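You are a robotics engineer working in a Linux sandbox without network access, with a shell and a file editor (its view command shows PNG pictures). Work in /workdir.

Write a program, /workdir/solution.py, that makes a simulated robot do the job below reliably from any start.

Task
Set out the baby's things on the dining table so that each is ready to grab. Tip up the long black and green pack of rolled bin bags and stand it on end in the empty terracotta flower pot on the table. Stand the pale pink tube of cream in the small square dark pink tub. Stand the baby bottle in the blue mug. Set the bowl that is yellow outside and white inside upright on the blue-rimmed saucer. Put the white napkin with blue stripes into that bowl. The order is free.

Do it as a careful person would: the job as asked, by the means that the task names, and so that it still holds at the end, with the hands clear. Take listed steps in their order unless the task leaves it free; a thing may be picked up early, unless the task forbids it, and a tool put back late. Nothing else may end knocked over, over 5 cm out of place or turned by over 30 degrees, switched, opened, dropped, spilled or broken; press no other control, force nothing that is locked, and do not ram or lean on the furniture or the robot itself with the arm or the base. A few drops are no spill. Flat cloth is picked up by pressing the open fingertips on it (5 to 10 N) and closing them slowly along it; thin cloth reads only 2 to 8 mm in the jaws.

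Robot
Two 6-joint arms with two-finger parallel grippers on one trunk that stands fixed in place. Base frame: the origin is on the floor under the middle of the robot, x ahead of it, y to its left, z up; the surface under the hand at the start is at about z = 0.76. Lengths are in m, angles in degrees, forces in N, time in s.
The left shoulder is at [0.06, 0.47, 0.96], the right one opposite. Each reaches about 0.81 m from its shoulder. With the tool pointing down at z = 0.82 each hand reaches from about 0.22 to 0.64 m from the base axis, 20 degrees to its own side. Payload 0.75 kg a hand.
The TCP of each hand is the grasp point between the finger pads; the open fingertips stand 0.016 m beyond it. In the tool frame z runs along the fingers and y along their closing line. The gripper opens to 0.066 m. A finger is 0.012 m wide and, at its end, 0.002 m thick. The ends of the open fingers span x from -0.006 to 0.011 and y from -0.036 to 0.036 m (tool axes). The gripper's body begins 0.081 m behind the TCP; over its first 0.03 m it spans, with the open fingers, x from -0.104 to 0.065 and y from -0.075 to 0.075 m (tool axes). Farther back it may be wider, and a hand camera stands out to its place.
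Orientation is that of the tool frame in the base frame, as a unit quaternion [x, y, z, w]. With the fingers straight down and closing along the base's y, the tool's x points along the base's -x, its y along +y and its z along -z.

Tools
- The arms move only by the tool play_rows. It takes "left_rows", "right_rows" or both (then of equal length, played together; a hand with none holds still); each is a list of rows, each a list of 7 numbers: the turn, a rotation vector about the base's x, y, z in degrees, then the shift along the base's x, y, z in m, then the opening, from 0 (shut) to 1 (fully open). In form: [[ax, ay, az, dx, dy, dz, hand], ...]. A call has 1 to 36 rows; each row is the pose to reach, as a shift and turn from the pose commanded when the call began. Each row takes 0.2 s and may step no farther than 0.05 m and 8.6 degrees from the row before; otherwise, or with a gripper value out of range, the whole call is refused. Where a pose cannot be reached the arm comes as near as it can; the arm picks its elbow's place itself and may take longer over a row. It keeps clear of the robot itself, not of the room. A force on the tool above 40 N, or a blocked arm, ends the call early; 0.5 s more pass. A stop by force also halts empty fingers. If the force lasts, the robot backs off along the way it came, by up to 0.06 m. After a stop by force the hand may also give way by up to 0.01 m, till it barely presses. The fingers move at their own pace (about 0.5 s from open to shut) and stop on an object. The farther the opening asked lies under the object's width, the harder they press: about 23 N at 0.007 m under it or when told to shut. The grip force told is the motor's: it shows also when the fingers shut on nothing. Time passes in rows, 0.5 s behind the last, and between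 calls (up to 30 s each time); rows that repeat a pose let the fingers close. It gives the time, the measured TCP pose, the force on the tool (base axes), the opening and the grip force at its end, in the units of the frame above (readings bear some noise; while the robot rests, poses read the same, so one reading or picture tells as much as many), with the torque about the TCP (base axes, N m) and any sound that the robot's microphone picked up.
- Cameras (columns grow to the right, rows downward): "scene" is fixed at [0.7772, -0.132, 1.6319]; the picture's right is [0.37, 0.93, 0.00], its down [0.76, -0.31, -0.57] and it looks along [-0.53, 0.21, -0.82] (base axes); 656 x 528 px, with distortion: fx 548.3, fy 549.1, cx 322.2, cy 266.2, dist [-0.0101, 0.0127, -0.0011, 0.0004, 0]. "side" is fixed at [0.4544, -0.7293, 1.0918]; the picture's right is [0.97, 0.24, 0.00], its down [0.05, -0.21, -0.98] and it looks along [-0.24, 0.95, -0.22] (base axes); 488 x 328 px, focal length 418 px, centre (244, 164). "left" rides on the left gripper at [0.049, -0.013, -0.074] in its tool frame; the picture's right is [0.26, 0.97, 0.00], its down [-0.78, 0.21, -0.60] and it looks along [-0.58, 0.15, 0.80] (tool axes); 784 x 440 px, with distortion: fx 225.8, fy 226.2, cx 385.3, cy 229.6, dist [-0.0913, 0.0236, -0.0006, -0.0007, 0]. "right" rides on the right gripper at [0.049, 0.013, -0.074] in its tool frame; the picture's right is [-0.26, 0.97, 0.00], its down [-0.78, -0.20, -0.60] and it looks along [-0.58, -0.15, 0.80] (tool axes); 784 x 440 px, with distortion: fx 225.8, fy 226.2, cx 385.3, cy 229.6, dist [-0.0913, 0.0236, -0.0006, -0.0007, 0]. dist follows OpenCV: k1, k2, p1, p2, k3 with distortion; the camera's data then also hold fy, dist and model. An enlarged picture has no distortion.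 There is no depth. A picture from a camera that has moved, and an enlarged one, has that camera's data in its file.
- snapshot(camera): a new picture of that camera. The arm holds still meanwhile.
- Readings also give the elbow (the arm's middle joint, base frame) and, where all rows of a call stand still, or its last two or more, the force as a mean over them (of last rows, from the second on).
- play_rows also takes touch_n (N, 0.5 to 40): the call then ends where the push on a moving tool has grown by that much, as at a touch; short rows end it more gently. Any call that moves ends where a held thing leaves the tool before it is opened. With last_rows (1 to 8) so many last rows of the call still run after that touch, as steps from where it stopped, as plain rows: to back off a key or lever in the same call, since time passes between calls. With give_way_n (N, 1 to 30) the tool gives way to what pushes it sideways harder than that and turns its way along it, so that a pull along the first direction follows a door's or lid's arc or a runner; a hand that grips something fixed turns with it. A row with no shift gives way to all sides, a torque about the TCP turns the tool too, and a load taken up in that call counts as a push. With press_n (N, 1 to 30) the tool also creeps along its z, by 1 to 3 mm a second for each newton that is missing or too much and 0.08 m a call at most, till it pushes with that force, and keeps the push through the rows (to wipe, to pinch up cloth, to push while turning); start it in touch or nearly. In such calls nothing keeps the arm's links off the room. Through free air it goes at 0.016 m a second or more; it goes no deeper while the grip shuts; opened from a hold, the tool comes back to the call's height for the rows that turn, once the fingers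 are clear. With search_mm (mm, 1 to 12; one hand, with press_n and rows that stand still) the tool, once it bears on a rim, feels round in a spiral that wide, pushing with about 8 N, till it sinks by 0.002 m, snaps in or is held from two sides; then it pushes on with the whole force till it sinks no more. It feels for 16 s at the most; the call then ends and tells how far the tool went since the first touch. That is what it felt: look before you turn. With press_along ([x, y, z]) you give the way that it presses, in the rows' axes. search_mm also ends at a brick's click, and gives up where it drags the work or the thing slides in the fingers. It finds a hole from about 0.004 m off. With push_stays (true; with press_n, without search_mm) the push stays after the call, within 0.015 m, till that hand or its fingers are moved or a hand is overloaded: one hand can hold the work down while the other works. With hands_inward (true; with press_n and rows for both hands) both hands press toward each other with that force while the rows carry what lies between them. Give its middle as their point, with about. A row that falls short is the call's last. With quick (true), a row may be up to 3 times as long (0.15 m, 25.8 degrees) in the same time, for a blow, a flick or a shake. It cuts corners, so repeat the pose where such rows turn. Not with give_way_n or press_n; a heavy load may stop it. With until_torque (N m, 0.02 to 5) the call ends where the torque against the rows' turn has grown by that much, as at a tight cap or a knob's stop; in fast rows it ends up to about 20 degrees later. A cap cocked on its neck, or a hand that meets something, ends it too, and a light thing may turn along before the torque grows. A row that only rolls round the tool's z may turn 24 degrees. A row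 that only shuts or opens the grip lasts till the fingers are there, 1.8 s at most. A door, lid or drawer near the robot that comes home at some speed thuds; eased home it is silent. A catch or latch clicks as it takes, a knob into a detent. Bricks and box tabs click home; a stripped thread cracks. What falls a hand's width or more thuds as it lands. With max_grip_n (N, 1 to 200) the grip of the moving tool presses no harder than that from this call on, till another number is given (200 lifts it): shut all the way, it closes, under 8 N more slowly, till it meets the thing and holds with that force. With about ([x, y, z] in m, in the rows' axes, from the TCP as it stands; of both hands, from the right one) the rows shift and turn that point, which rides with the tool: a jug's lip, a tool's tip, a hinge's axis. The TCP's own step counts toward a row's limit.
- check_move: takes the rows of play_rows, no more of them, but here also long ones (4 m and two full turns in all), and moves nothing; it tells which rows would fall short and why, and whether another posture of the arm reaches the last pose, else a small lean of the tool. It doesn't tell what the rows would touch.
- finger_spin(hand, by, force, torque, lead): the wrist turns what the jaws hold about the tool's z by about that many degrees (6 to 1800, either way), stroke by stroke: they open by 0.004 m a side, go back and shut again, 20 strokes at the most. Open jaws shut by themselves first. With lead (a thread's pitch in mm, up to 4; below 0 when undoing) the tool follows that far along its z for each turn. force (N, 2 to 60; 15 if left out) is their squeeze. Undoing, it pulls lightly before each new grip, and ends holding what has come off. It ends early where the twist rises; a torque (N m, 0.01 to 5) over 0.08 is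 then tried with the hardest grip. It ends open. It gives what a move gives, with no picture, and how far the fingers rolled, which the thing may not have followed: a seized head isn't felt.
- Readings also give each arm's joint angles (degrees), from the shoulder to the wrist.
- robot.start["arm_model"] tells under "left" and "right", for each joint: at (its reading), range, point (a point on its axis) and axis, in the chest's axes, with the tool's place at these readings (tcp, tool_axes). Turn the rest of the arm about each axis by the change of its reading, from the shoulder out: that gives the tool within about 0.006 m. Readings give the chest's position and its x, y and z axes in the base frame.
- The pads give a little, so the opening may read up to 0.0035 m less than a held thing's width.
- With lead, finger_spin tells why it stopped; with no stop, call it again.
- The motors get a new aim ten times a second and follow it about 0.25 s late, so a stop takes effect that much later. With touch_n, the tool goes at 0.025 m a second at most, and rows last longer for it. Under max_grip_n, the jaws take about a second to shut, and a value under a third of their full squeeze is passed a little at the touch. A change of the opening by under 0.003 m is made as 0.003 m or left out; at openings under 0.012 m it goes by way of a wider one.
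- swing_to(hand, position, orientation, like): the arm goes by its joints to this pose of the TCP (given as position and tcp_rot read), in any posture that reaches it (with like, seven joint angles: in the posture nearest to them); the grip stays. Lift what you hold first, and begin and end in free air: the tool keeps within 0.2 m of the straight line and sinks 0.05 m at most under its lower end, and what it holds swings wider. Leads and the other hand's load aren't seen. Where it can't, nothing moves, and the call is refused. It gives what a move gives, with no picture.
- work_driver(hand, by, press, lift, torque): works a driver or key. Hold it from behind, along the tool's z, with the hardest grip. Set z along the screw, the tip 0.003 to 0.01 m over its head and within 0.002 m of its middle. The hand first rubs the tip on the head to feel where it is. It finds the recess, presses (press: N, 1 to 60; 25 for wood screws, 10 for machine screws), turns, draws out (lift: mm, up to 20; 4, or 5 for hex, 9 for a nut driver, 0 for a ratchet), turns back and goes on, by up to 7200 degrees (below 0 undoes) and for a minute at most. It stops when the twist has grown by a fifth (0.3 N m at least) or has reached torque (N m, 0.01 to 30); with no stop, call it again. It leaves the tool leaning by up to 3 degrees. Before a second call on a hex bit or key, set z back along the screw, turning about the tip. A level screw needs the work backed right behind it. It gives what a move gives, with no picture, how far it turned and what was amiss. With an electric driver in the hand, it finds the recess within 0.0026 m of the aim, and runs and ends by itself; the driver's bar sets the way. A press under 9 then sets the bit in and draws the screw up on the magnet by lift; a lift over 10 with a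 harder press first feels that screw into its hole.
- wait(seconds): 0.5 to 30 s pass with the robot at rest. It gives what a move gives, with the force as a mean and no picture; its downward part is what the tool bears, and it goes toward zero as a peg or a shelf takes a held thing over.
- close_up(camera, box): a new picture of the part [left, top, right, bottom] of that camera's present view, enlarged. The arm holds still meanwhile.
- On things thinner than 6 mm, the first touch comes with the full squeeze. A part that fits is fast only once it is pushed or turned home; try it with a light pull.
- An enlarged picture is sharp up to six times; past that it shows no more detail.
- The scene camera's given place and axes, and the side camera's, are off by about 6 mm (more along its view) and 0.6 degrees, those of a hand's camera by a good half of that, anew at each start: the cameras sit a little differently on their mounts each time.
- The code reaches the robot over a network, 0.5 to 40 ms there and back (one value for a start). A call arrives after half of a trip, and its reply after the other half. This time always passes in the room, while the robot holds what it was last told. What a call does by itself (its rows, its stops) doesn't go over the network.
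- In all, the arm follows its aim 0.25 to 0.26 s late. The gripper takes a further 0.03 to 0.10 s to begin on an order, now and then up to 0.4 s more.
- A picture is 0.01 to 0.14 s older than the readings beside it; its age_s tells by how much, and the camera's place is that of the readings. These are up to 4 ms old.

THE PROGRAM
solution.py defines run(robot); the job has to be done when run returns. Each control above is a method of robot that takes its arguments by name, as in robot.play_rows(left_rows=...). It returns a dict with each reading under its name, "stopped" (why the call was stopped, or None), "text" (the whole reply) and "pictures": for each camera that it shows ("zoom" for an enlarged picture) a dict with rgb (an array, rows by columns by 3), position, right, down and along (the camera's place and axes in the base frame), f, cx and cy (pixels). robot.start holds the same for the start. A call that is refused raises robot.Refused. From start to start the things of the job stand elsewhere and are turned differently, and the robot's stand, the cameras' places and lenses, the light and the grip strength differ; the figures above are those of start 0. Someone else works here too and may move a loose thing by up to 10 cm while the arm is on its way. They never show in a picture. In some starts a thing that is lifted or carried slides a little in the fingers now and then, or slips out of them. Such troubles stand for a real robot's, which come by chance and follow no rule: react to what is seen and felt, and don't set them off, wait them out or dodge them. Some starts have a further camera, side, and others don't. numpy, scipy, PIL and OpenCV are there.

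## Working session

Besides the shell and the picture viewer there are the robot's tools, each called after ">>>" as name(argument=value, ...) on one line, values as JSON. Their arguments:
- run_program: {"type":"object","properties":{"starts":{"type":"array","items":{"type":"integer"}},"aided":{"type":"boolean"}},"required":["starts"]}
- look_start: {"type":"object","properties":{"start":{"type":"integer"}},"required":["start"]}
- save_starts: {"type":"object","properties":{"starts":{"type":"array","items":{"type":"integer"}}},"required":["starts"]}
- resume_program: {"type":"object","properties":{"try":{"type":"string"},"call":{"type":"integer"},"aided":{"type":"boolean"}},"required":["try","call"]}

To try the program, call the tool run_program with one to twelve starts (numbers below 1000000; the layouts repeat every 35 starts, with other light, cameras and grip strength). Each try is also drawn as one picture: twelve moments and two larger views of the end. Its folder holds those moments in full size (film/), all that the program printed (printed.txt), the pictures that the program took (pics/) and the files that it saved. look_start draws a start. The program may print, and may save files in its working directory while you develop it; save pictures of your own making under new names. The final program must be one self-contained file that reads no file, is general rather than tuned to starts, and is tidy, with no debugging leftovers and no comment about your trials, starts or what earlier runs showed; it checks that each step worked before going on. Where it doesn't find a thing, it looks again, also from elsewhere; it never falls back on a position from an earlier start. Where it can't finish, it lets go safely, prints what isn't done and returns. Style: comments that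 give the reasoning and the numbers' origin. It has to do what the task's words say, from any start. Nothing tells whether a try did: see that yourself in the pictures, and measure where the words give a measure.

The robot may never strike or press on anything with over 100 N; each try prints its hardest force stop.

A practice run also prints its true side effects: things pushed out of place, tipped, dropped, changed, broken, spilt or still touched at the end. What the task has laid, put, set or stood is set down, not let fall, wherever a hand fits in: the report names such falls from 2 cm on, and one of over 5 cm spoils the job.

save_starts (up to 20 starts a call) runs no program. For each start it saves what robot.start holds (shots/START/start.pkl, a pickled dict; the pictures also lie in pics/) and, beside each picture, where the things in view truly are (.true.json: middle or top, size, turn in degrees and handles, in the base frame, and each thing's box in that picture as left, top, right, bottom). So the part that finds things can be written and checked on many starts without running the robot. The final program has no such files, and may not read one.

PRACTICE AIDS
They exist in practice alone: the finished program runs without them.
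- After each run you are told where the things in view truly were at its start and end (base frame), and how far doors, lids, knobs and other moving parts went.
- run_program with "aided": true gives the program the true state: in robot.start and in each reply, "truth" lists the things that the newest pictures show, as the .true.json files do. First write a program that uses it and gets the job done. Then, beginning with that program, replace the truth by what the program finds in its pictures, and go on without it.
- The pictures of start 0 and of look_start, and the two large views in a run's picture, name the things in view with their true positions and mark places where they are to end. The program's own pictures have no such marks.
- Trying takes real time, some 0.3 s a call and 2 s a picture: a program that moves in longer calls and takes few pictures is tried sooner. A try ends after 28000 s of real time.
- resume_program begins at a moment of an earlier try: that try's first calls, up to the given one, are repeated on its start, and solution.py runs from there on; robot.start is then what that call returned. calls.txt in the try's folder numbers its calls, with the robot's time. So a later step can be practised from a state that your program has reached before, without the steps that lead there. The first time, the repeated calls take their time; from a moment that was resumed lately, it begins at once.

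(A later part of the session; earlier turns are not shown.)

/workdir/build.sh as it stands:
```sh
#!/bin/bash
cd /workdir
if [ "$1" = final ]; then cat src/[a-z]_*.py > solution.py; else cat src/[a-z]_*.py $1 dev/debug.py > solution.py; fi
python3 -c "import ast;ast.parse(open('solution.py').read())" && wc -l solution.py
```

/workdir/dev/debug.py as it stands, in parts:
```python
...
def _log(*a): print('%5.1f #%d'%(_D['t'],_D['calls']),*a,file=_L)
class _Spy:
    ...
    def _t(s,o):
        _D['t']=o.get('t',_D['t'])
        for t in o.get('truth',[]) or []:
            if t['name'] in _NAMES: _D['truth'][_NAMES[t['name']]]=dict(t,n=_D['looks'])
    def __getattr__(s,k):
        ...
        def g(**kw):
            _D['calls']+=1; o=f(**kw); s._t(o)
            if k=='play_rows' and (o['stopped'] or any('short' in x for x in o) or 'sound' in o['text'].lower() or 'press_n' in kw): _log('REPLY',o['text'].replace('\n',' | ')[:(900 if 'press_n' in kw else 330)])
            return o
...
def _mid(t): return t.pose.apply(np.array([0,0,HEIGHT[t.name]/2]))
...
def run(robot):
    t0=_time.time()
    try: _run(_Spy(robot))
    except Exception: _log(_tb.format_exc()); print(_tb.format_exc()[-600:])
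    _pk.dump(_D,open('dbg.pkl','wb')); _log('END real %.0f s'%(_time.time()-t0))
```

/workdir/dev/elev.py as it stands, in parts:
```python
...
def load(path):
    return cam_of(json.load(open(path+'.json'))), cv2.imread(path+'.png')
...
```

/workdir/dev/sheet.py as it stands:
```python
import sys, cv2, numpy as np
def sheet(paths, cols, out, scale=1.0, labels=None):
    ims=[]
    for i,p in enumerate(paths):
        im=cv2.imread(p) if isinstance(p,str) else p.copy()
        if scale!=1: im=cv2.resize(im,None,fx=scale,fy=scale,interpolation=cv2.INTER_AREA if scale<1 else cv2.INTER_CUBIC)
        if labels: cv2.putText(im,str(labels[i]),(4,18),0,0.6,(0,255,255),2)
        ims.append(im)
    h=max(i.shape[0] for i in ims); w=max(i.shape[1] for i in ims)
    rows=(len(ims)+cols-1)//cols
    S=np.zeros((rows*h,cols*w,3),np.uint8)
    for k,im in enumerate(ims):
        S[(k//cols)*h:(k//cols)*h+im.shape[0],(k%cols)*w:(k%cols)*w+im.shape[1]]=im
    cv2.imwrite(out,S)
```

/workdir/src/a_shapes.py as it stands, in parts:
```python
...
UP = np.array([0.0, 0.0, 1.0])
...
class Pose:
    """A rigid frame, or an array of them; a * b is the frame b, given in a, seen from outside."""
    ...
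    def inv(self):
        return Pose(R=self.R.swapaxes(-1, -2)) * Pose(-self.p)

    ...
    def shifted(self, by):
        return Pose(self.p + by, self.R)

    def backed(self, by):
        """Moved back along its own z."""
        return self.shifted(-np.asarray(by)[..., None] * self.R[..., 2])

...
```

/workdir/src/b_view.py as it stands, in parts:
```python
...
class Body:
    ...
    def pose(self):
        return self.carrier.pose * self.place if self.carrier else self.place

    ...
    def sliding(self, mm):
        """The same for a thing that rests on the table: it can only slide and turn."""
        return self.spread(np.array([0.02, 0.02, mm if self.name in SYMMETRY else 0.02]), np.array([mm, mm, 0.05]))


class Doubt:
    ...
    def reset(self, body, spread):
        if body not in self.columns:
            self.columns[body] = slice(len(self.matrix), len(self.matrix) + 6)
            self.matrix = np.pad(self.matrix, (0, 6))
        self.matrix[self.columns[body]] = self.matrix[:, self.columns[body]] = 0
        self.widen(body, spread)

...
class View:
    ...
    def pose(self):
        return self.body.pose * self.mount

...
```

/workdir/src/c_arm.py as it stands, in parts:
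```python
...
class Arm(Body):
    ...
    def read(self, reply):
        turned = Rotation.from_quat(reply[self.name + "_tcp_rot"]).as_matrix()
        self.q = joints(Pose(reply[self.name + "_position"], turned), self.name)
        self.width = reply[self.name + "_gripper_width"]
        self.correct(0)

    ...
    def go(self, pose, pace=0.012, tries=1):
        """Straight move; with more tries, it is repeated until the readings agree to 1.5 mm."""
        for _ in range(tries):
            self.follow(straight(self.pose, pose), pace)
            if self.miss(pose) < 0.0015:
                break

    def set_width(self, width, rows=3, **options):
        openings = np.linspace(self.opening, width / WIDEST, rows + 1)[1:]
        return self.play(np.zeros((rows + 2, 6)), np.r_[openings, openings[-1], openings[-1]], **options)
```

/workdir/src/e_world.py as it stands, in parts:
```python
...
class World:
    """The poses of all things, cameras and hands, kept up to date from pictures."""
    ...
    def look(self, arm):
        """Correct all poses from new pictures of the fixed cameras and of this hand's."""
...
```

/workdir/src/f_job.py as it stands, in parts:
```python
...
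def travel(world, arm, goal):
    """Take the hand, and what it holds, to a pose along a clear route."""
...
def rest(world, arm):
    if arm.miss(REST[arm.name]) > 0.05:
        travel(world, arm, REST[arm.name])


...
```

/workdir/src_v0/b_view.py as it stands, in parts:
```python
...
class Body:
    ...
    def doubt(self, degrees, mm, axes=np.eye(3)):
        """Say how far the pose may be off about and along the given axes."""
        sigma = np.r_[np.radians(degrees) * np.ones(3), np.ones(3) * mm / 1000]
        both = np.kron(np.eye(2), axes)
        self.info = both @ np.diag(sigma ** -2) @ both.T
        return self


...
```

```bash
cd /workdir; cat runs/007_start12/log.txt | cut -c1-260
```

```text
  0.0 #0 PLAN tube left cost 3.5 (array([ 45.5, -20.7, -86.6]), array([ 0.,  0., 92.]), np.float64(0.056))
 13.8 #1   move right to [ 170. -240. 1060.] tilt 0 len 237 top 1060 err [ 0.5  0.9 -0.3] [ 0.3 -0.2  7.2] w 65.9
 24.6 #3   move left to [276.  -29.2 904. ] tilt 30 len 312 top 1127 err [ 0.7  1.8 -0.3] [-0.6  1.5 -2. ] w 56.1
 24.6 #6 look 1 left hand by [ 0.6  0.2 -0.1] [-3.5  3.1 -3.2] shift [ 3. -3.  0.] 
 26.8 #7   move left to [286.6 -37.5 878. ] tilt 30 len 29 top 899 err [0. 0. 0.] [-0.7  0.   0.5] w 56.1
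 26.8 #10 look 2 left hand by [-0.1  0.2  0. ] [-0.8  0.6  0.1] shift [ 2. -3.  0.]  | saucer err [-3.3 -0.5  0. ] tilt 0/0 z 0.769
 29.1 #11   move left to [299.2 -44.1 852. ] tilt 30 len 31 top 879 err [-0.2 -0.1  0.1] [ 0.7  0.9 -0.6] w 56.1
 29.1 #14 look 3 left hand by [-0.1  0.1  0.1] [0.1 0.5 0.1] shift [ 2. -4.  0.]  | saucer err [-3.6 -0.5  0. ] tilt 0/0 z 0.769
 32.6 #15   width 0 -> 24.6 force 10.3 hand moved [ 1.5 -1.7  1.1]
 34.2 #16   move left to [301.5 -44.3 882.6] tilt 30 len 30 top 883 err [1.4 0.6 0.1] [ -1.3   2.2 -12.1] w 24.6
 34.2 #19 look 4 left hand by [-0.  -0.1 -0.1] [ 0.4 -0.3  0.6] shift [ 2. -4.  0.]  | tube* err [ 1.5 -1.5  0.4] tilt 2/1 z 0.834 | saucer err [-3.6 -0.5  0. ] tilt 0/0 z 0.769 sup tube 0.84/43
 39.4 #20   move left to [427.5  23.3 936.7] tilt 30 len 249 top 957 err [ 0.  -1.1  0.2] [-0.8 -3.2  8.7] w 24.6
 39.4 #23 look 5 left hand by [ 0.3  0.2 -0.1] [ 3.6  0.8 -2. ] shift [ 7. -7.  0.]  | tube* err [ 0.1 -0.   0.4] tilt 1/2 z 0.906 | saucer err [-3.4 -0.3  0.1] tilt 0/0 z 0.769 sup tube 0.96/50
 42.2 #24   move left to [432.8  19.1 881. ] tilt 30 len 62 top 943 err [ 0.1 -0.1  0. ] [0.9 2.6 0. ] w 24.6
 42.2 #27 seek pack False (array([285.8, 151.8, 785.9]), array([285.8, 151.8, 785.9]))
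 42.2 #27 look 6 left hand by [-0.   0.1 -0.1] [ 0.3 -0.1 -0.4] shift [ 8. -7.  0.]  | tube* err [ 0.4 -0.3 -0.1] tilt 0/0 z 0.843 | saucer err [-3.2 -0.4  0.1] tilt 0/0 z 0.769 sup tube 0.97/25
 49.2 #28   move left to [433.9  19.1 854.8] tilt 30 len 26 top 881 err [ 0.  -0.1 -0.2] [-2.3 -1.2  1.2] w 24.6
 49.2 #31 seek pack False (array([287.1, 151.7, 786. ]), array([287.1, 151.7, 786. ]))
 49.2 #31 look 7 left hand by [-0.  -0.1 -0.1] [ 0.1 -0.2  0.6] shift [ 8. -7.  0.]  | tube* err [-0.3  0.4 -0.1] tilt 0/0 z 0.819 | bottle err [ 3.1 -0.9 -0.3] tilt 0/0 z 0.842 | saucer err [-3.  -1.   0.1] tilt 0/0 z 0.769 sup tube 0.89/15
 55.6 #32   width 56 -> 55.4 force 0.0 hand moved [-0.5 -1.  -1.4]
 57.7 #33   move left to [401.1  12.6 906.9] tilt 30 len 60 top 907 err [1.6 0.7 0.4] [  1.5   2.4 -12. ] w 55.4
 57.7 #36 look 8 left hand by [-0.2 -0.1 -0.1] [ 0.4 -0.4  0.7] shift [ 8. -7.  0.]  | tube* err [ 0.2 -0.1 -0.5] tilt 1/0 z 0.819 | saucer err [-3.1 -0.7  0.1] tilt 0/0 z 0.769 sup tube 0.91/49
 57.7 #36 PLAN bottle right cost 1.5 (array([ 11.3,  -6.5, -99.1]), array([  0.,   0., 124.]), np.float64(0.066))
 66.9 #37   move left to [ 170.  240. 1060.] tilt 0 len 397 top 1060 err [ 3.6 -0.7  1.1] [ 3.1 -4.5 20.5] w 55.4
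 73.3 #38   move right to [ 291.4 -153.6  943.1] tilt 8 len 219 top 1061 err [-0.8  1.3  0.2] [-1.6 -4.2 -2.9] w 65.9
 73.3 #41 look 9 right hand by [ 0.3 -0.3 -0.3] [9.5 3.3 2.2] shift [ 8. -6.  0.]  | tube* err [ 0.1 -0.1 -0.5] tilt 1/0 z 0.819 sup tube 0.95/43
 75.5 #42   move right to [ 293.8 -154.1  913.4] tilt 8 len 30 top 942 err [ 0.   0.2 -0.1] [-2.2  1.7 -0.7] w 65.9
 76.6 #43   move right to [ 293.8 -154.1  913.4] tilt 8 len 3 top 913 err [ 0.  -0.1  0.4] [ 1.9 -0.7 -1.1] w 65.9
 76.6 #46 look 10 right hand by [-0.   0.1 -0. ] [-0.3 -0.8  0.9] shift [ 8. -6.  0.]  | tube* err [ 0.1 -0.1 -0.4] tilt 1/0 z 0.819 sup tube 0.92/41
 78.8 #47   move right to [ 296.9 -156.   883.6] tilt 8 len 30 top 913 err [-0.3  0.1 -0.2] [-0.7 -0.7  2. ] w 65.9
 80.0 #48   move right to [ 296.9 -156.   883.6] tilt 8 len 2 top 886 err [ 0.3 -0.  -0.1] [-0.6 -0.9 -1.3] w 65.9
 80.0 #51 look 11 right hand by [-0.   0.1  0. ] [-0.4 -1.   0.5] shift [ 8. -6.  0.]  | tube* err [ 0.  -0.1 -0.3] tilt 1/0 z 0.819 sup tube 0.96/34
 82.6 #52   width 0 -> 52.1 force 16.9 hand moved [ 1.  -0.5 -0.6]
 84.2 #53   move right to [ 296.9 -158.4  912.1] tilt 7 len 30 top 912 err [-0.7  0.7  0.1] [-0.2  0.1 -5.1] w 52.1
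 84.2 #56 look 12 right hand by [ 0.1 -0.   0. ] [0.2 0.4 0.1] shift [ 7. -6.  0.]  | tube* err [ 0.  -0.2 -0.3] tilt 1/0 z 0.819 | bottle* err [ 2.2  0.  -0.7] tilt 2/1 z 0.867 | pack err [ 2.8 -1.5 -0. ] tilt 90/2 z 0.786 sup tube 0.97/39 sup bottle 0.88/98
 90.1 #57   move right to [ 428.6 -145.1  993.1] tilt 7 len 288 top 1028 err [ 0.6  0.1 -0.1] [ 1.5  2.6 -0.2] w 52.1
 90.1 #60 look 13 right hand by [ 0.4 -0.2 -0.2] [-4.2  7.5 -2. ] shift [ 5. -6.  0.]  | tube* err [ 0.1 -0.2 -0.3] tilt 1/0 z 0.819 | bottle* err [-0.4 -0.4 -1.6] tilt 1/1 z 0.952 | pack err [ 3.1 -1.  -0.1] tilt 90/2 z 0.786 sup tube 1.00/30 sup bottle 0.77/
 92.2 #61   move right to [ 425.5 -145.7  982.8] tilt 7 len 13 top 991 err [-0.4  0.5  0.3] [ 0.8  1.2 -6.1] w 52.1
 93.3 #62   move right to [ 425.5 -145.7  982.8] tilt 7 len 6 top 983 err [-0.2  0.1 -0.1] [ 0.9  0.2 -2.6] w 52.1
 93.3 #65 look 14 right hand by [-0.  -0.  -0.1] [0.  0.  0.4] shift [ 5. -6.  0.]  | tube* err [ 0.2 -0.1 -0.3] tilt 1/0 z 0.819 | bottle* err [-0.9 -0.7 -1.7] tilt 0/1 z 0.942 | pack err [ 3.  -1.1 -0.1] tilt 90/2 z 0.786 sup tube 1.00/27 sup bottle 0.79/95
 96.2 #66   move right to [ 425.3 -145.5  912.5] tilt 7 len 68 top 981 err [ 0.5 -0.7 -0.3] [-3.7 -2.4  9.5] w 52.1
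 96.2 #69 look 15 right hand by [-0.1  0.2  0. ] [-1.1 -1.  -0. ] shift [ 5. -7.  0.]  | tube* err [ 0.2 -0.1 -0.3] tilt 1/0 z 0.819 | bottle* err [-0.2 -0.4 -1.3] tilt 1/0 z 0.883 | pack err [ 3.2 -1.1 -0.1] tilt 90/2 z 0.786 sup tube 1.00/27 sup bottle 0.85/
 99.3 #70   move right to [ 425.1 -145.9  885.6] tilt 8 len 37 top 922 err [ 0.5 -0.3  0. ] [-0.1  0.   6.1] w 52.3
 99.3 #73 look 16 right hand by [ 0.1 -0.  -0.1] [ 0.1 -0.4  0.7] shift [ 4. -6.  0.]  | tube* err [ 0.3 -0.3 -0.3] tilt 1/0 z 0.819 | bottle* err [-0.6  0.2 -1.8] tilt 1/1 z 0.854 | pack err [ 3.3 -1.3 -0.1] tilt 90/2 z 0.786 sup tube 1.00/27 sup bottle 0.87/
101.8 #74   width 66 -> 65.9 force 0.1 hand moved [ 0.8 -0.9 -5. ]
103.9 #75   move right to [ 419.3 -142.5  946.8] tilt 8 len 60 top 947 err [-0.4  0.6  0.6] [-0.2  2.5 -4.8] w 65.9
103.9 #78 look 17 right hand by [ 0. -0.  0.] [ 0.1  0.6 -0.6] shift [ 4. -7.  0.]  | tube* err [ 0.2 -0.2 -0.3] tilt 1/0 z 0.819 | bottle* err [-0.2 -0.3 -1.5] tilt 1/0 z 0.854 | pack err [ 3.1 -1.2 -0.1] tilt 90/2 z 0.786 sup tube 0.99/27 sup bottle 0.80/86
103.9 #78 PLAN pack left cost 5.2 (array([  1.6, -60.9, -79.3]), array([  0.,   0., 152.]), np.float64(0.066))
117.2 #79   move right to [ 170. -240. 1060.] tilt 0 len 342 top 1060 err [-2.8 -0.2 -0.5] [ 1.5  0.4 12.4] w 65.9
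125.1 #80   move left to [284.  245.5 833.5] tilt 38 len 277 top 1078 err [-0.3  1.  -0.4] [-4.2  1.2  0.9] w 65.5
125.1 #83 look 18 left hand by [ 0.1 -0.4  0.5] [ 3.2 -0.8 -1. ] shift [ 4. -7.  0.]  | tissue box err [-1.4 10.7  7.9] tilt 0/0 z 0.794 | tube* err [ 0.3 -0.2 -0.3] tilt 1/0 z 0.819 | bottle* err [-0.2 -0.3 -1.4] tilt 0/0 z 0.854 | pack err [ 3.6 -0.5 -0. ] t
127.5 #84   move left to [285.8 228.2 809.8] tilt 37 len 30 top 833 err [ 0.  -0.1  0.4] [ 0.4  1.1 -1.3] w 65.5
128.6 #85   move left to [285.8 228.2 809.8] tilt 37 len 2 top 810 err [-0.   0.3 -0.3] [ 0.3 -1.2 -0. ] w 65.5
128.6 #88 seek mug False (array([ 422.6, -148.8,  805.2]), array([ 422.6, -148.8,  805.2]))
128.6 #88 look 19 left hand by [ 0.2 -0.4 -0.2] [ 0.2 -0.  -0.1] shift [ 5. -6.  0.]  | tissue box err [-1.3 10.7  7.9] tilt 0/0 z 0.794 | tube* err [ 0.2 -0.3 -0.3] tilt 1/0 z 0.819 | bottle* err [-0.4 -0.3 -1.4] tilt 0/0 z 0.854 | pack err [ 3.3  0.2 -0. ] t
131.5 #89   move left to [286.3 210.8 786. ] tilt 37 len 29 top 810 err [ 0.  -0.5  0. ] [-0.3  2.1 -0.2] w 65.5
132.8 #90   move left to [286.3 210.8 786. ] tilt 37 len 2 top 786 err [-0.2  0.1  0.2] [ 0.4  0.  -0. ] w 65.5
132.8 #93 seek mug False (array([ 422.2, -148.7,  805.2]), array([ 422.2, -148.7,  805.2]))
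132.8 #93 seek pack False (array([287.4, 153.4, 785.9]), array([287.4, 153.4, 785.9]))
132.8 #93 look 20 left hand by [ 0.1  0.  -0.1] [-1.8  1.1  0.8] shift [ 4. -6.  0.]  | tissue box err [-1.4 10.7  7.8] tilt 0/0 z 0.794 | tube* err [ 0.4 -0.1 -0.3] tilt 1/0 z 0.819 | bottle* err [-0.3 -0.1 -1.4] tilt 1/0 z 0.854 | pack err [ 4.2 -0.2 -0.1] t
141.8 #94   width 0 -> 47.9 force 21.5 hand moved [-1.1 -1.7 -0.3]
143.3 #95   move left to [283.7 210.2 816.5] tilt 38 len 30 top 817 err [0.1 0.3 0.3] [-0.2  0.4 -1.9] w 47.7
143.3 #98 seek mug False (array([ 422.3, -148.7,  805.2]), array([ 422.3, -148.7,  805.2]))
143.3 #98 look 21 left hand by [ 0.1 -0.3  0.1] [ 1.7  0.5 -0.2] shift [ 4. -6.  0.]  | tissue box err [-1.3 10.5  7.8] tilt 0/0 z 0.794 | tube* err [ 0.3 -0.2 -0.3] tilt 1/0 z 0.819 | bottle* err [-0.5 -0.3 -1.5] tilt 1/0 z 0.854 | pack* err [11.7 -2.9  3.8] 
149.1 #99 REPLY t: 149.1 | left_position: [0.2739, 0.2175, 0.9091] | left_tcp_rot: [0.725, 0.622, -0.224, 0.194] | left_wrist_force: [1.5, 1.3, 1.5] | left_moment: [-0.1, 0.16, 0.0] | left_gripper_width: 0.0 | left_grasp_force: 21.1 | left_joint angles: [31.4,
149.1 #99   move left to [ 403.   148.3 1043.8] tilt 46 len 333 top 1060 err [-77.1  39.9  50.8] [-116.4   61.6 -128.2] w 0.0
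149.1 #99 END real 506 s
```

View /workdir/runs/007_start12/film.png

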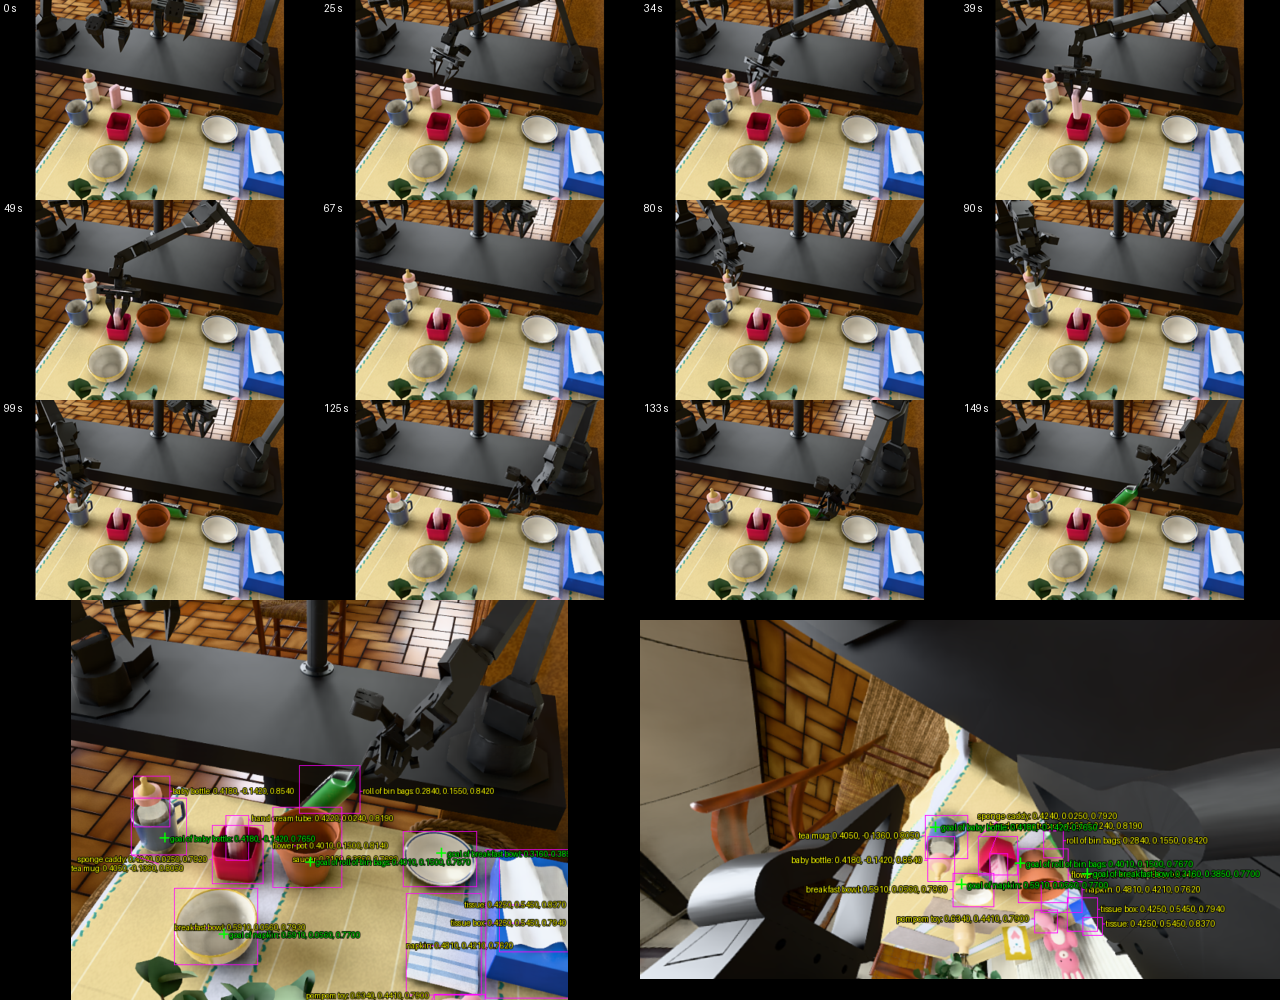

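```bash
cd /workdir; grep -E "look (18|19|20|21) " runs/007_start12/log.txt | sed 's/.*pack/pack/' ; python3 -c "
import sys; sys.path.insert(0,'dev')
from sheet import sheet
sheet(['runs/007_start12/look%03d.jpg'%i for i in (18,20,21)],1,'view/a.png')
import pickle; D=pickle.load(open('runs/007_start12/dbg.pkl','rb')); print(D['truth']['pack'])"; head -30 runs/007_start12/calls.txt | cut -c1-200
```

```text
pack err [ 3.6 -0.5 -0. ] tilt 90/2 z 0.786 sup tube 1.00/27 sup bottle 0.86/84
pack err [ 3.3  0.2 -0. ] tilt 90/2 z 0.786 sup tube 0.99/27 sup bottle 0.86/84
pack err [ 4.2 -0.2 -0.1] tilt 90/2 z 0.786 sup tube 0.96/29 sup bottle 0.80/82
pack 0.34/71
{'name': 'roll of bin bags', 'centre': [0.284, 0.155, 0.842], 'size': [0.19, 0.05, 0.053], 'yaw': -96.0, 'tilt': 57, 'foot_top_z': [0.748, 0.936], 'n': 21}
1 13.8 s play_rows
2 19.7 s play_rows
3 24.6 s play_rows
4 24.6 s snapshot
5 24.7 s snapshot
6 24.8 s snapshot
7 26.8 s play_rows
8 26.9 s snapshot
9 26.9 s snapshot
10 27.0 s snapshot
11 29.1 s play_rows
12 29.1 s snapshot
13 29.2 s snapshot
14 29.2 s snapshot
15 32.6 s play_rows
16 34.2 s play_rows
17 34.2 s snapshot
18 34.3 s snapshot
19 34.3 s snapshot
20 39.4 s play_rows
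21 39.5 s snapshot
22 39.5 s snapshot
23 39.6 s snapshot
24 42.2 s play_rows
25 42.2 s snapshot
26 42.3 s snapshot
27 42.3 s snapshot
28 49.2 s play_rows
29 49.2 s snapshot
30 49.3 s snapshot
```

View /workdir/view/a.png

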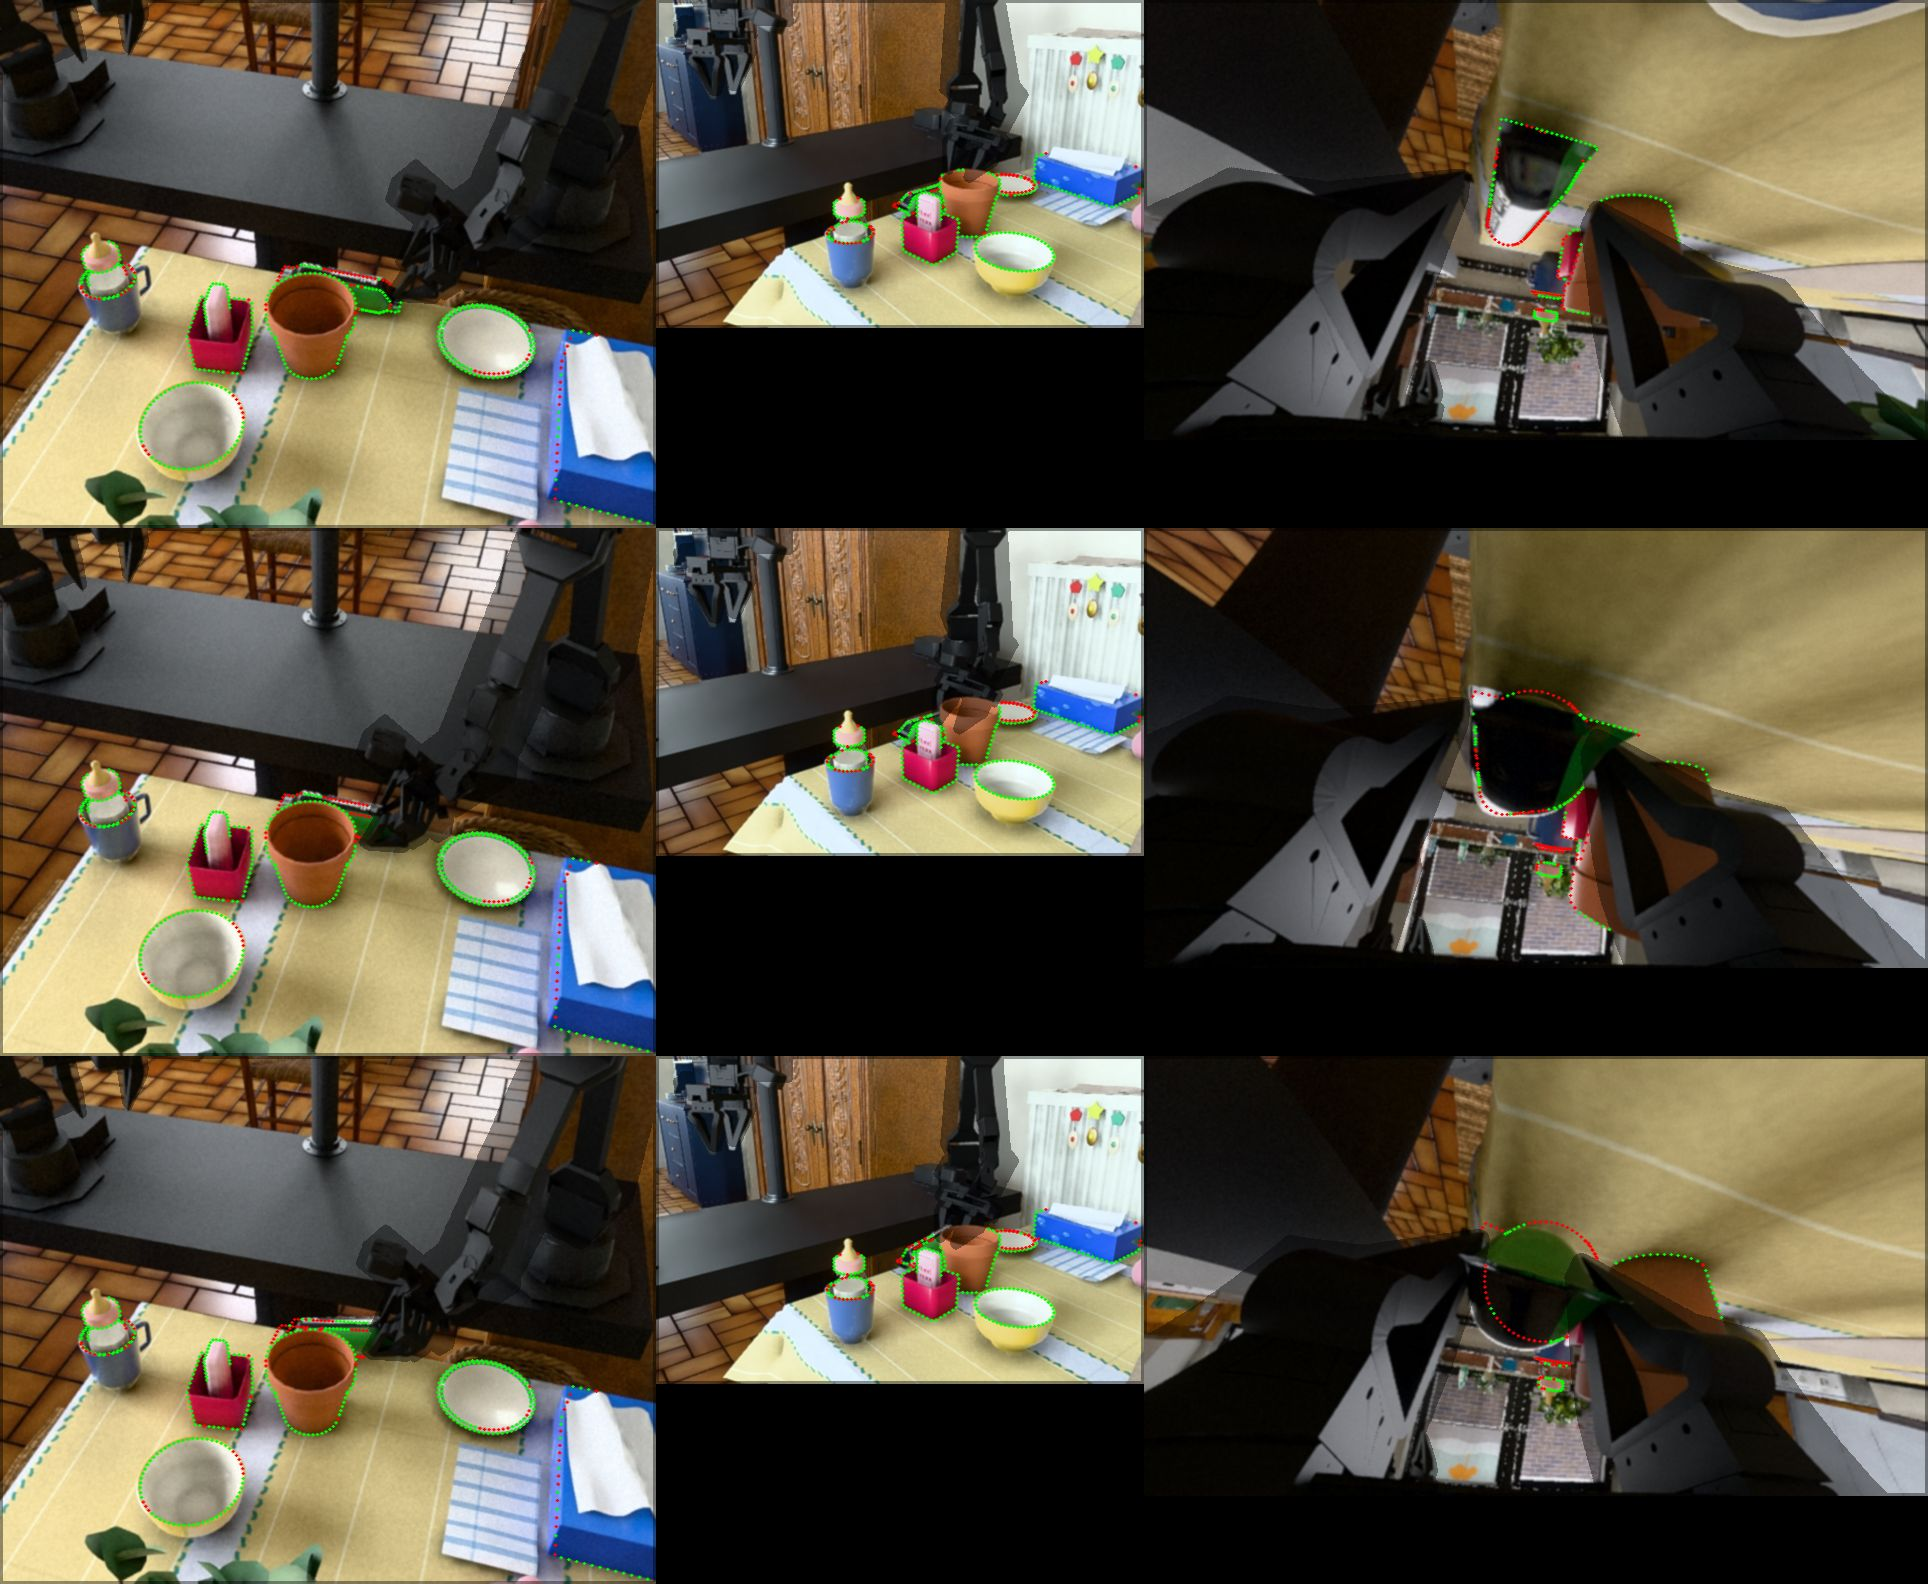

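```bash
cd /workdir; python3 - <<'E'
s=open('dev/debug.py').read()
s=s.replace("_D['calls']+=1; o=f(**kw); s._t(o)","_D['calls']+=1; t0=_time.time(); o=f(**kw); s._t(o); _D.setdefault('real',{}).setdefault(k+kw.get('camera',''),[]).append(_time.time()-t0)")
s=s.replace("_log('END real %.0f s'%(_time.time()-t0))","_log('END real %.0f s'%(_time.time()-t0),{k:(len(v),round(sum(v))) for k,v in _D.get('real',{}).items()})")
open('dev/debug.py','w').write(s)
E
cat > dev/x_pack.py <<'E'

def run(robot):
    world=World(robot); arm=world.arms['left']; rest(world,world.arms['right']); pack=world.things['pack']
    def tr(tag):
        o=robot.snapshot(camera='side'); T=[t for t in o['truth'] if t['name'].startswith('roll')]
        _log('TRUTH',tag,T and (T[0]['centre'],T[0]['yaw'],T[0]['tilt']),'w %.1f'%(arm.width*1000),arm.pose.p*1000)
    for lever,alpha,deep in ((.02,20,.004),(.03,20,.004),(.04,20,.004),(.03,40,.008),(.057,37,0.008)):
        ax=pack.pose.R[:,2]*np.sign(pack.pose.R[1,2]); c=_mid(pack)
        z=-UP*np.cos(np.radians(alpha))-ax*np.sin(np.radians(alpha)); y=np.cross(UP,-ax); R=np.c_[np.cross(y,z),y,z]
        grip=pack.pose.inv()*Pose(c+ax*lever,R).backed(-deep)
        travel(world,arm,(pack.pose*grip).backed(.04))
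        world.look(arm)
        arm.go(pack.pose*grip,tries=2); p0=arm.pose
        arm.set_width(0,max_grip_n=200); tr('closed %s'%((lever,alpha,deep),))
        arm.go(p0.shifted(.03*UP),tries=2); tr('lifted')
        robot.wait(seconds=4); tr('waited')
        arm.go(p0,tries=2); arm.set_width(.066); arm.go(p0.backed(.05))
        world.doubt.reset(pack,pack.sliding(6))
E
./build.sh dev/x_pack.py
```

```text
1091 solution.py
```

>>> run_program(starts=[33], aided=true)

```text
start 33: the program ran to its end; ended at 128 s after 56 calls; force stops 1, the hardest at 40 N; side effects: none; picture: runs/008_start33/film.png
truly, at the start (base frame, m): roll of bin bags middle [0.279, 0.16, 0.786], turned -90.0 degrees; flower pot top [0.42, 0.16, 0.767], turned -90.0 degrees; hand cream tube middle [0.315, -0.052, 0.815], turned 154.0 degrees; pink caddy top [0.416, 0.016, 0.764], turned -87.0 degrees; baby bottle middle [0.329, -0.147, 0.842], turned -119.0 degrees; tea mug top [0.458, -0.146, 0.765], turned -157.0 degrees; breakfast bowl middle [0.603, 0.169, 0.793], turned -94.0 degrees; saucer middle [0.32, 0.35, 0.769], turned -90.0 degrees; napkin middle [0.481, 0.421, 0.762], its own corners [[0.397, 0.47, 0.76], [0.397, 0.47, 0.761], [0.396, 0.469, 0.761], [0.397, 0.47, 0.761]], 28% lying open; sponge caddy middle [0.416, 0.016, 0.792], turned -87.0 degrees; tea mug middle [0.445, -0.152, 0.805], turned -157.0 degrees; flower pot middle [0.42, 0.16, 0.814], turned -90.0 degrees
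truly, at the end (base frame, m): roll of bin bags middle [0.286, 0.157, 0.786], turned -88.0 degrees; flower pot top [0.42, 0.16, 0.767], turned -90.0 degrees; hand cream tube middle [0.315, -0.052, 0.815], turned 154.0 degrees; pink caddy top [0.416, 0.016, 0.764], turned -87.0 degrees; baby bottle middle [0.329, -0.147, 0.842], turned -119.0 degrees; tea mug top [0.458, -0.146, 0.765], turned -157.0 degrees; breakfast bowl middle [0.603, 0.169, 0.793], turned -94.0 degrees; saucer middle [0.32, 0.35, 0.769], turned -90.0 degrees; napkin middle [0.481, 0.421, 0.762], its own corners [[0.397, 0.47, 0.76], [0.397, 0.47, 0.761], [0.396, 0.469, 0.761], [0.397, 0.47, 0.761]], 28% lying open; flower pot middle [0.42, 0.16, 0.814], turned -90.0 degrees; sponge caddy middle [0.416, 0.016, 0.792], turned -87.0 degrees; tissue box middle [0.425, 0.545, 0.794], turned -90.0 degrees; tissue middle [0.425, 0.545, 0.837], its own corners [[0.336, 0.588, 0.828], [0.346, 0.481, 0.837], [0.514, 0.503, 0.828], [0.504, 0.608, 0.836]], 84% lying open; tea mug middle [0.445, -0.152, 0.805], turned -157.0 degrees; pompom toy middle [0.634, 0.441, 0.79]

    try: return _follow(self,path,pace,*a,**k)
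                ~~~~~~~^^^^^^^^^^^^^^^^^^^^^^^
  File "solution.py", line 612, in follow
    self.play(start.step_to(links(np.array(commands), self.name)[2]), self.opening)
    ~~~~~~~~~^^^^^^^^^^^^^^^^^^^^^^^^^^^^^^^^^^^^^^^^^^^^^^^^^^^^^^^^^^^^^^^^^^^^^^
  File "solution.py", line 590, in play
    raise Trouble(reply["stopped"] or "the %s arm fell short" % self.name)
<run_path>.Trouble: stopped in row 6 (left hand): the force on the tool passed its limit at 40 N (the readings are from after the stop); the commanded pose is now the measured one
```

```bash
cd /workdir; grep -v "^ *File\|^    " runs/008_start33/log.txt | cut -c1-330
```

```text
 16.0 #1   move right to [ 170. -240. 1060.] tilt 0 len 284 top 1060 err [ 0.3  1.1 -0.3] [-0.1 -2.1  8.6] w 66.1
 22.8 #2   move left to [276.1 200.1 819.8] tilt 20 len 326 top 1141 err [ 0.3  1.3 -0.4] [-3.6  4.6  2.2] w 66.1
 22.8 #5 seek pack False (array([275.4, 172.2, 786. ]), array([275.4, 172.2, 786. ]))
 22.8 #5 look 1 left hand by [ 0.1 -0.7  1.4] [-4.8  9.  -0. ] shift [-3. -1.  0.]  | tissue box err [-4.3 10.7  8.5] tilt 0/0 z 0.794 | bottle err [ 2.8 -1.2 -0.1] tilt 0/0 z 0.842 | saucer err [-2.9 -1.8 -0. ] tilt 0/0 z 0.769 | pack err [-1.1 12.8  0. ] tilt 90/2 z 0.786
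 30.5 #6   move left to [275.4 190.8 782.3] tilt 20 len 47 top 822 err [-0.2 -0.1  0.3] [ 0.5 -0.8 -0.3] w 66.1
 32.2 #7   width 0 -> 46.2 force 32.3 hand moved [ 1.4 -1.4  0.1]
 32.2 #8 TRUTH closed (0.02, 20, 0.004) ([0.28, 0.159, 0.786], -90.0, 2) w 46.2 [277.3 188.6 782.1]
 33.8 #9   move left to [275.9 190.  812. ] tilt 20 len 30 top 812 err [ 0.3  0.8 -0.1] [-1.9  0.2 -4.6] w 45.9
 34.9 #10   move left to [275.9 190.  812. ] tilt 20 len 5 top 812 err [0.3 0.1 0.2] [-1.   2.3 -0.8] w 45.9
 34.9 #11 TRUTH lifted ([0.277, 0.163, 0.804], -90.0, 16) w 45.9 [274.9 192.2 811.2]
 39.4 #13 TRUTH waited ([0.277, 0.163, 0.804], -90.0, 16) w 45.9 [274.9 192.2 811.2]
 41.0 #14   move left to [275.9 190.  782. ] tilt 20 len 29 top 811 err [-0.3 -0.5 -0.2] [-0.1  0.3  4. ] w 45.9
 42.1 #15   move left to [275.9 190.  782. ] tilt 20 len 4 top 786 err [-0.2  0.1  0.3] [-0.2 -0.9 -0.3] w 45.9
 44.5 #16   width 66 -> 66.1 force 0.1 hand moved [ 0.1  0.5 -0.3]
 46.4 #17   move left to [275.8 207.2 828.9] tilt 20 len 51 top 829 err [-0.   0.6  0.1] [ 0.1  0.7 -1.9] w 66.1
 48.8 #18   move left to [275.4 214.5 819.9] tilt 20 len 85 top 863 err [ 0.  -0.5  0.1] [ 0.5 -0.5  3.7] w 66.1
 48.8 #21 seek pack False (array([273.7, 172.3, 786.1]), array([273.7, 172.3, 786.1]))
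 48.8 #21 look 2 left hand by [ 0.3 -0.2 -0. ] [-4.   4.9  0.9] shift [-4.  1.  0.]  | tissue box err [-3.4 10.6  8.5] tilt 0/0 z 0.794 | pack err [-0.2 12.5  0.1] tilt 90/2 z 0.786
 56.2 #22   move left to [273.4 201.  782.3] tilt 20 len 46 top 824 err [-0.1 -0.4  0.1] [ 1.6 -0.4 -0.2] w 65.8
 57.4 #23   move left to [273.4 201.  782.3] tilt 20 len 2 top 782 err [-0.4  0.  -0.4] [-0.  -1.1  0.3] w 66.1
 63.9 #24   width 0 -> 46.2 force 32.4 hand moved [-6.4 -0.9  0.4]
 63.9 #25 TRUTH closed (0.03, 20, 0.004) ([0.274, 0.159, 0.787], -89.0, 1) w 46.2 [267.  198.9 783. ]
 65.6 #26   move left to [273.4 199.9 812.6] tilt 20 len 30 top 813 err [0.7 0.2 0.7] [ 4.4  3.1 -6.4] w 45.9
 66.7 #27   move left to [273.4 199.9 812.6] tilt 20 len 8 top 813 err [ 0.2 -0.2  0.6] [-0.5  0.4  0.4] w 45.9
 66.7 #28 TRUTH lifted ([0.28, 0.161, 0.804], -89.0, 17) w 45.9 [272.9 200.3 813. ]
 71.2 #30 TRUTH waited ([0.278, 0.161, 0.804], -89.0, 17) w 45.9 [272.9 200.3 813. ]
 72.8 #31   move left to [273.4 199.9 782.6] tilt 20 len 30 top 813 err [-0.4 -0.9 -0.1] [0.1 0.5 4.3] w 45.6
 74.0 #32   move left to [273.4 199.9 782.6] tilt 20 len 4 top 787 err [-0.3  0.3 -0.2] [ 1.1 -1.5  0.7] w 45.6
 76.5 #33   width 66 -> 65.8 force 0.2 hand moved [-0.5  0.8  0. ]
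 78.5 #34   move left to [273.3 217.3 829.4] tilt 20 len 50 top 829 err [-0.1  0.5 -0.2] [-0.6  0.5 -3.8] w 65.8
 81.0 #35   move left to [273.2 224.7 819.9] tilt 20 len 87 top 863 err [-0.3 -0.7 -0.3] [ 0.8 -1.3  4.3] w 65.8
 81.0 #38 look 3 left hand by [ 0.2 -0.4  0. ] [-1.2 10.2  0. ] shift [-5.  0.  0.]  | tissue box err [-4.5 10.2  8.4] tilt 0/0 z 0.794 | bottle err [ 2.7 -1.4 -0.1] tilt 0/0 z 0.842 | saucer err [-2.9 -2.1  0. ] tilt 0/0 z 0.769 | pack err [ 0.2 11.5  0.1] tilt 90/2 z 0.786
 83.8 #39   move left to [275.3 209.2 782.3] tilt 20 len 48 top 824 err [-0.4 -0.4  0.2] [ 1.1 -1.2  1.5] w 65.5
 84.9 #40   move left to [275.3 209.2 782.3] tilt 20 len 2 top 784 err [0.  0.2 0.3] [ 1.3 -1.3  1.7] w 65.5
100.8 #41   width 0 -> 56.8 force 33.1 hand moved [-4.  -0.9 -0.1]
100.8 #42 TRUTH closed (0.04, 20, 0.004) ([0.281, 0.159, 0.786], -89.0, 2) w 56.8 [272.6 207.1 784. ]
102.9 #43   move left to [276.6 208.  814. ] tilt 20 len 30 top 814 err [0.7 0.8 1.4] [ 0.4  4.  -8.2] w 45.9
104.0 #44   move left to [276.6 208.  814. ] tilt 20 len 9 top 814 err [ 0.1 -0.4  0.1] [ 0.3 -0.1 -0.3] w 45.9
104.0 #45 TRUTH lifted ([0.284, 0.159, 0.804], -89.0, 16) w 45.9 [276.9 207.9 813.8]
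108.6 #47 TRUTH waited ([0.285, 0.158, 0.805], -89.0, 17) w 45.9 [276.9 207.9 813.8]
110.2 #48   move left to [276.6 208.  784. ] tilt 20 len 30 top 814 err [-0.3 -0.4  0.3] [0.7 1.5 3.8] w 45.9
111.3 #49   move left to [276.6 208.  784. ] tilt 20 len 4 top 788 err [-0.2 -0.3 -0. ] [ 1.2 -1.7  0.9] w 45.9
113.4 #50   width 66 -> 65.8 force 0.0 hand moved [ 0.  -0.1 -0.1]
115.4 #51   move left to [276.1 225.  831. ] tilt 20 len 50 top 831 err [0.1 0.6 0. ] [-2.6  0.5 -2.3] w 65.8
120.3 #52   move left to [274.9 221.2 810.6] tilt 40 len 93 top 865 err [ 0.1 -0.2  0.2] [ 1.5 -0.9  2.1] w 65.8
120.3 #55 seek pack False (array([279.2, 168.9, 786.1]), array([279.2, 168.9, 786.1]))
120.3 #55 look 4 left hand by [ 0.4 -0.3  0.5] [ 1.8  4.9 -0.9] shift [-5.  0.  0.]  | tissue box err [-3.9 10.6  8.4] tilt 0/0 z 0.794 | bottle err [ 2.8 -1.3 -0.2] tilt 0/0 z 0.842 | saucer err [-2.3 -2.   0. ] tilt 0/0 z 0.769 | pack err [-2.  11.7  0.1] tilt 90/2 z 0.786
128.3 #56 REPLY t: 128.3 | left_position: [0.2865, 0.1905, 0.7824] | left_tcp_rot: [0.649, 0.672, -0.25, 0.255] | left_wrist_force: [1.5, -0.5, -3.2] | left_moment: [-0.28, 0.18, -0.05] | left_gripper_width: 0.0658 | left_grasp_force: 0.0 | left_joint angles: [33.3, 22.3, 0.0, 138.8, 102.3, 34.0, -151.2] | left_elbow: [0.2011, 0
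128.3 #56   move left to [278.3 193.7 779.9] tilt 40 len 45 top 812 err [-0.2  0.   0.8] [2.7 3.3 5.2] w 65.8
128.3 #56 Traceback (most recent call last):
<run_path>.Trouble: stopped in row 6 (left hand): the force on the tool passed its limit at 40 N (the readings are from after the stop); the commanded pose is now the measured one

128.3 #56 END real 398 s {'play_rows': (32, 294), 'snapshotscene': (4, 6), 'snapshotside': (13, 13), 'snapshotleft': (4, 5), 'wait': (3, 47)}
```

```bash
cd /workdir; python3 -c "
import sys; sys.path.insert(0,'dev')
from sheet import sheet
sheet(['runs/008_start33/look%03d.jpg'%i for i in (1,3,4)],1,'view/a.png')"
```

```text
(no output)
```

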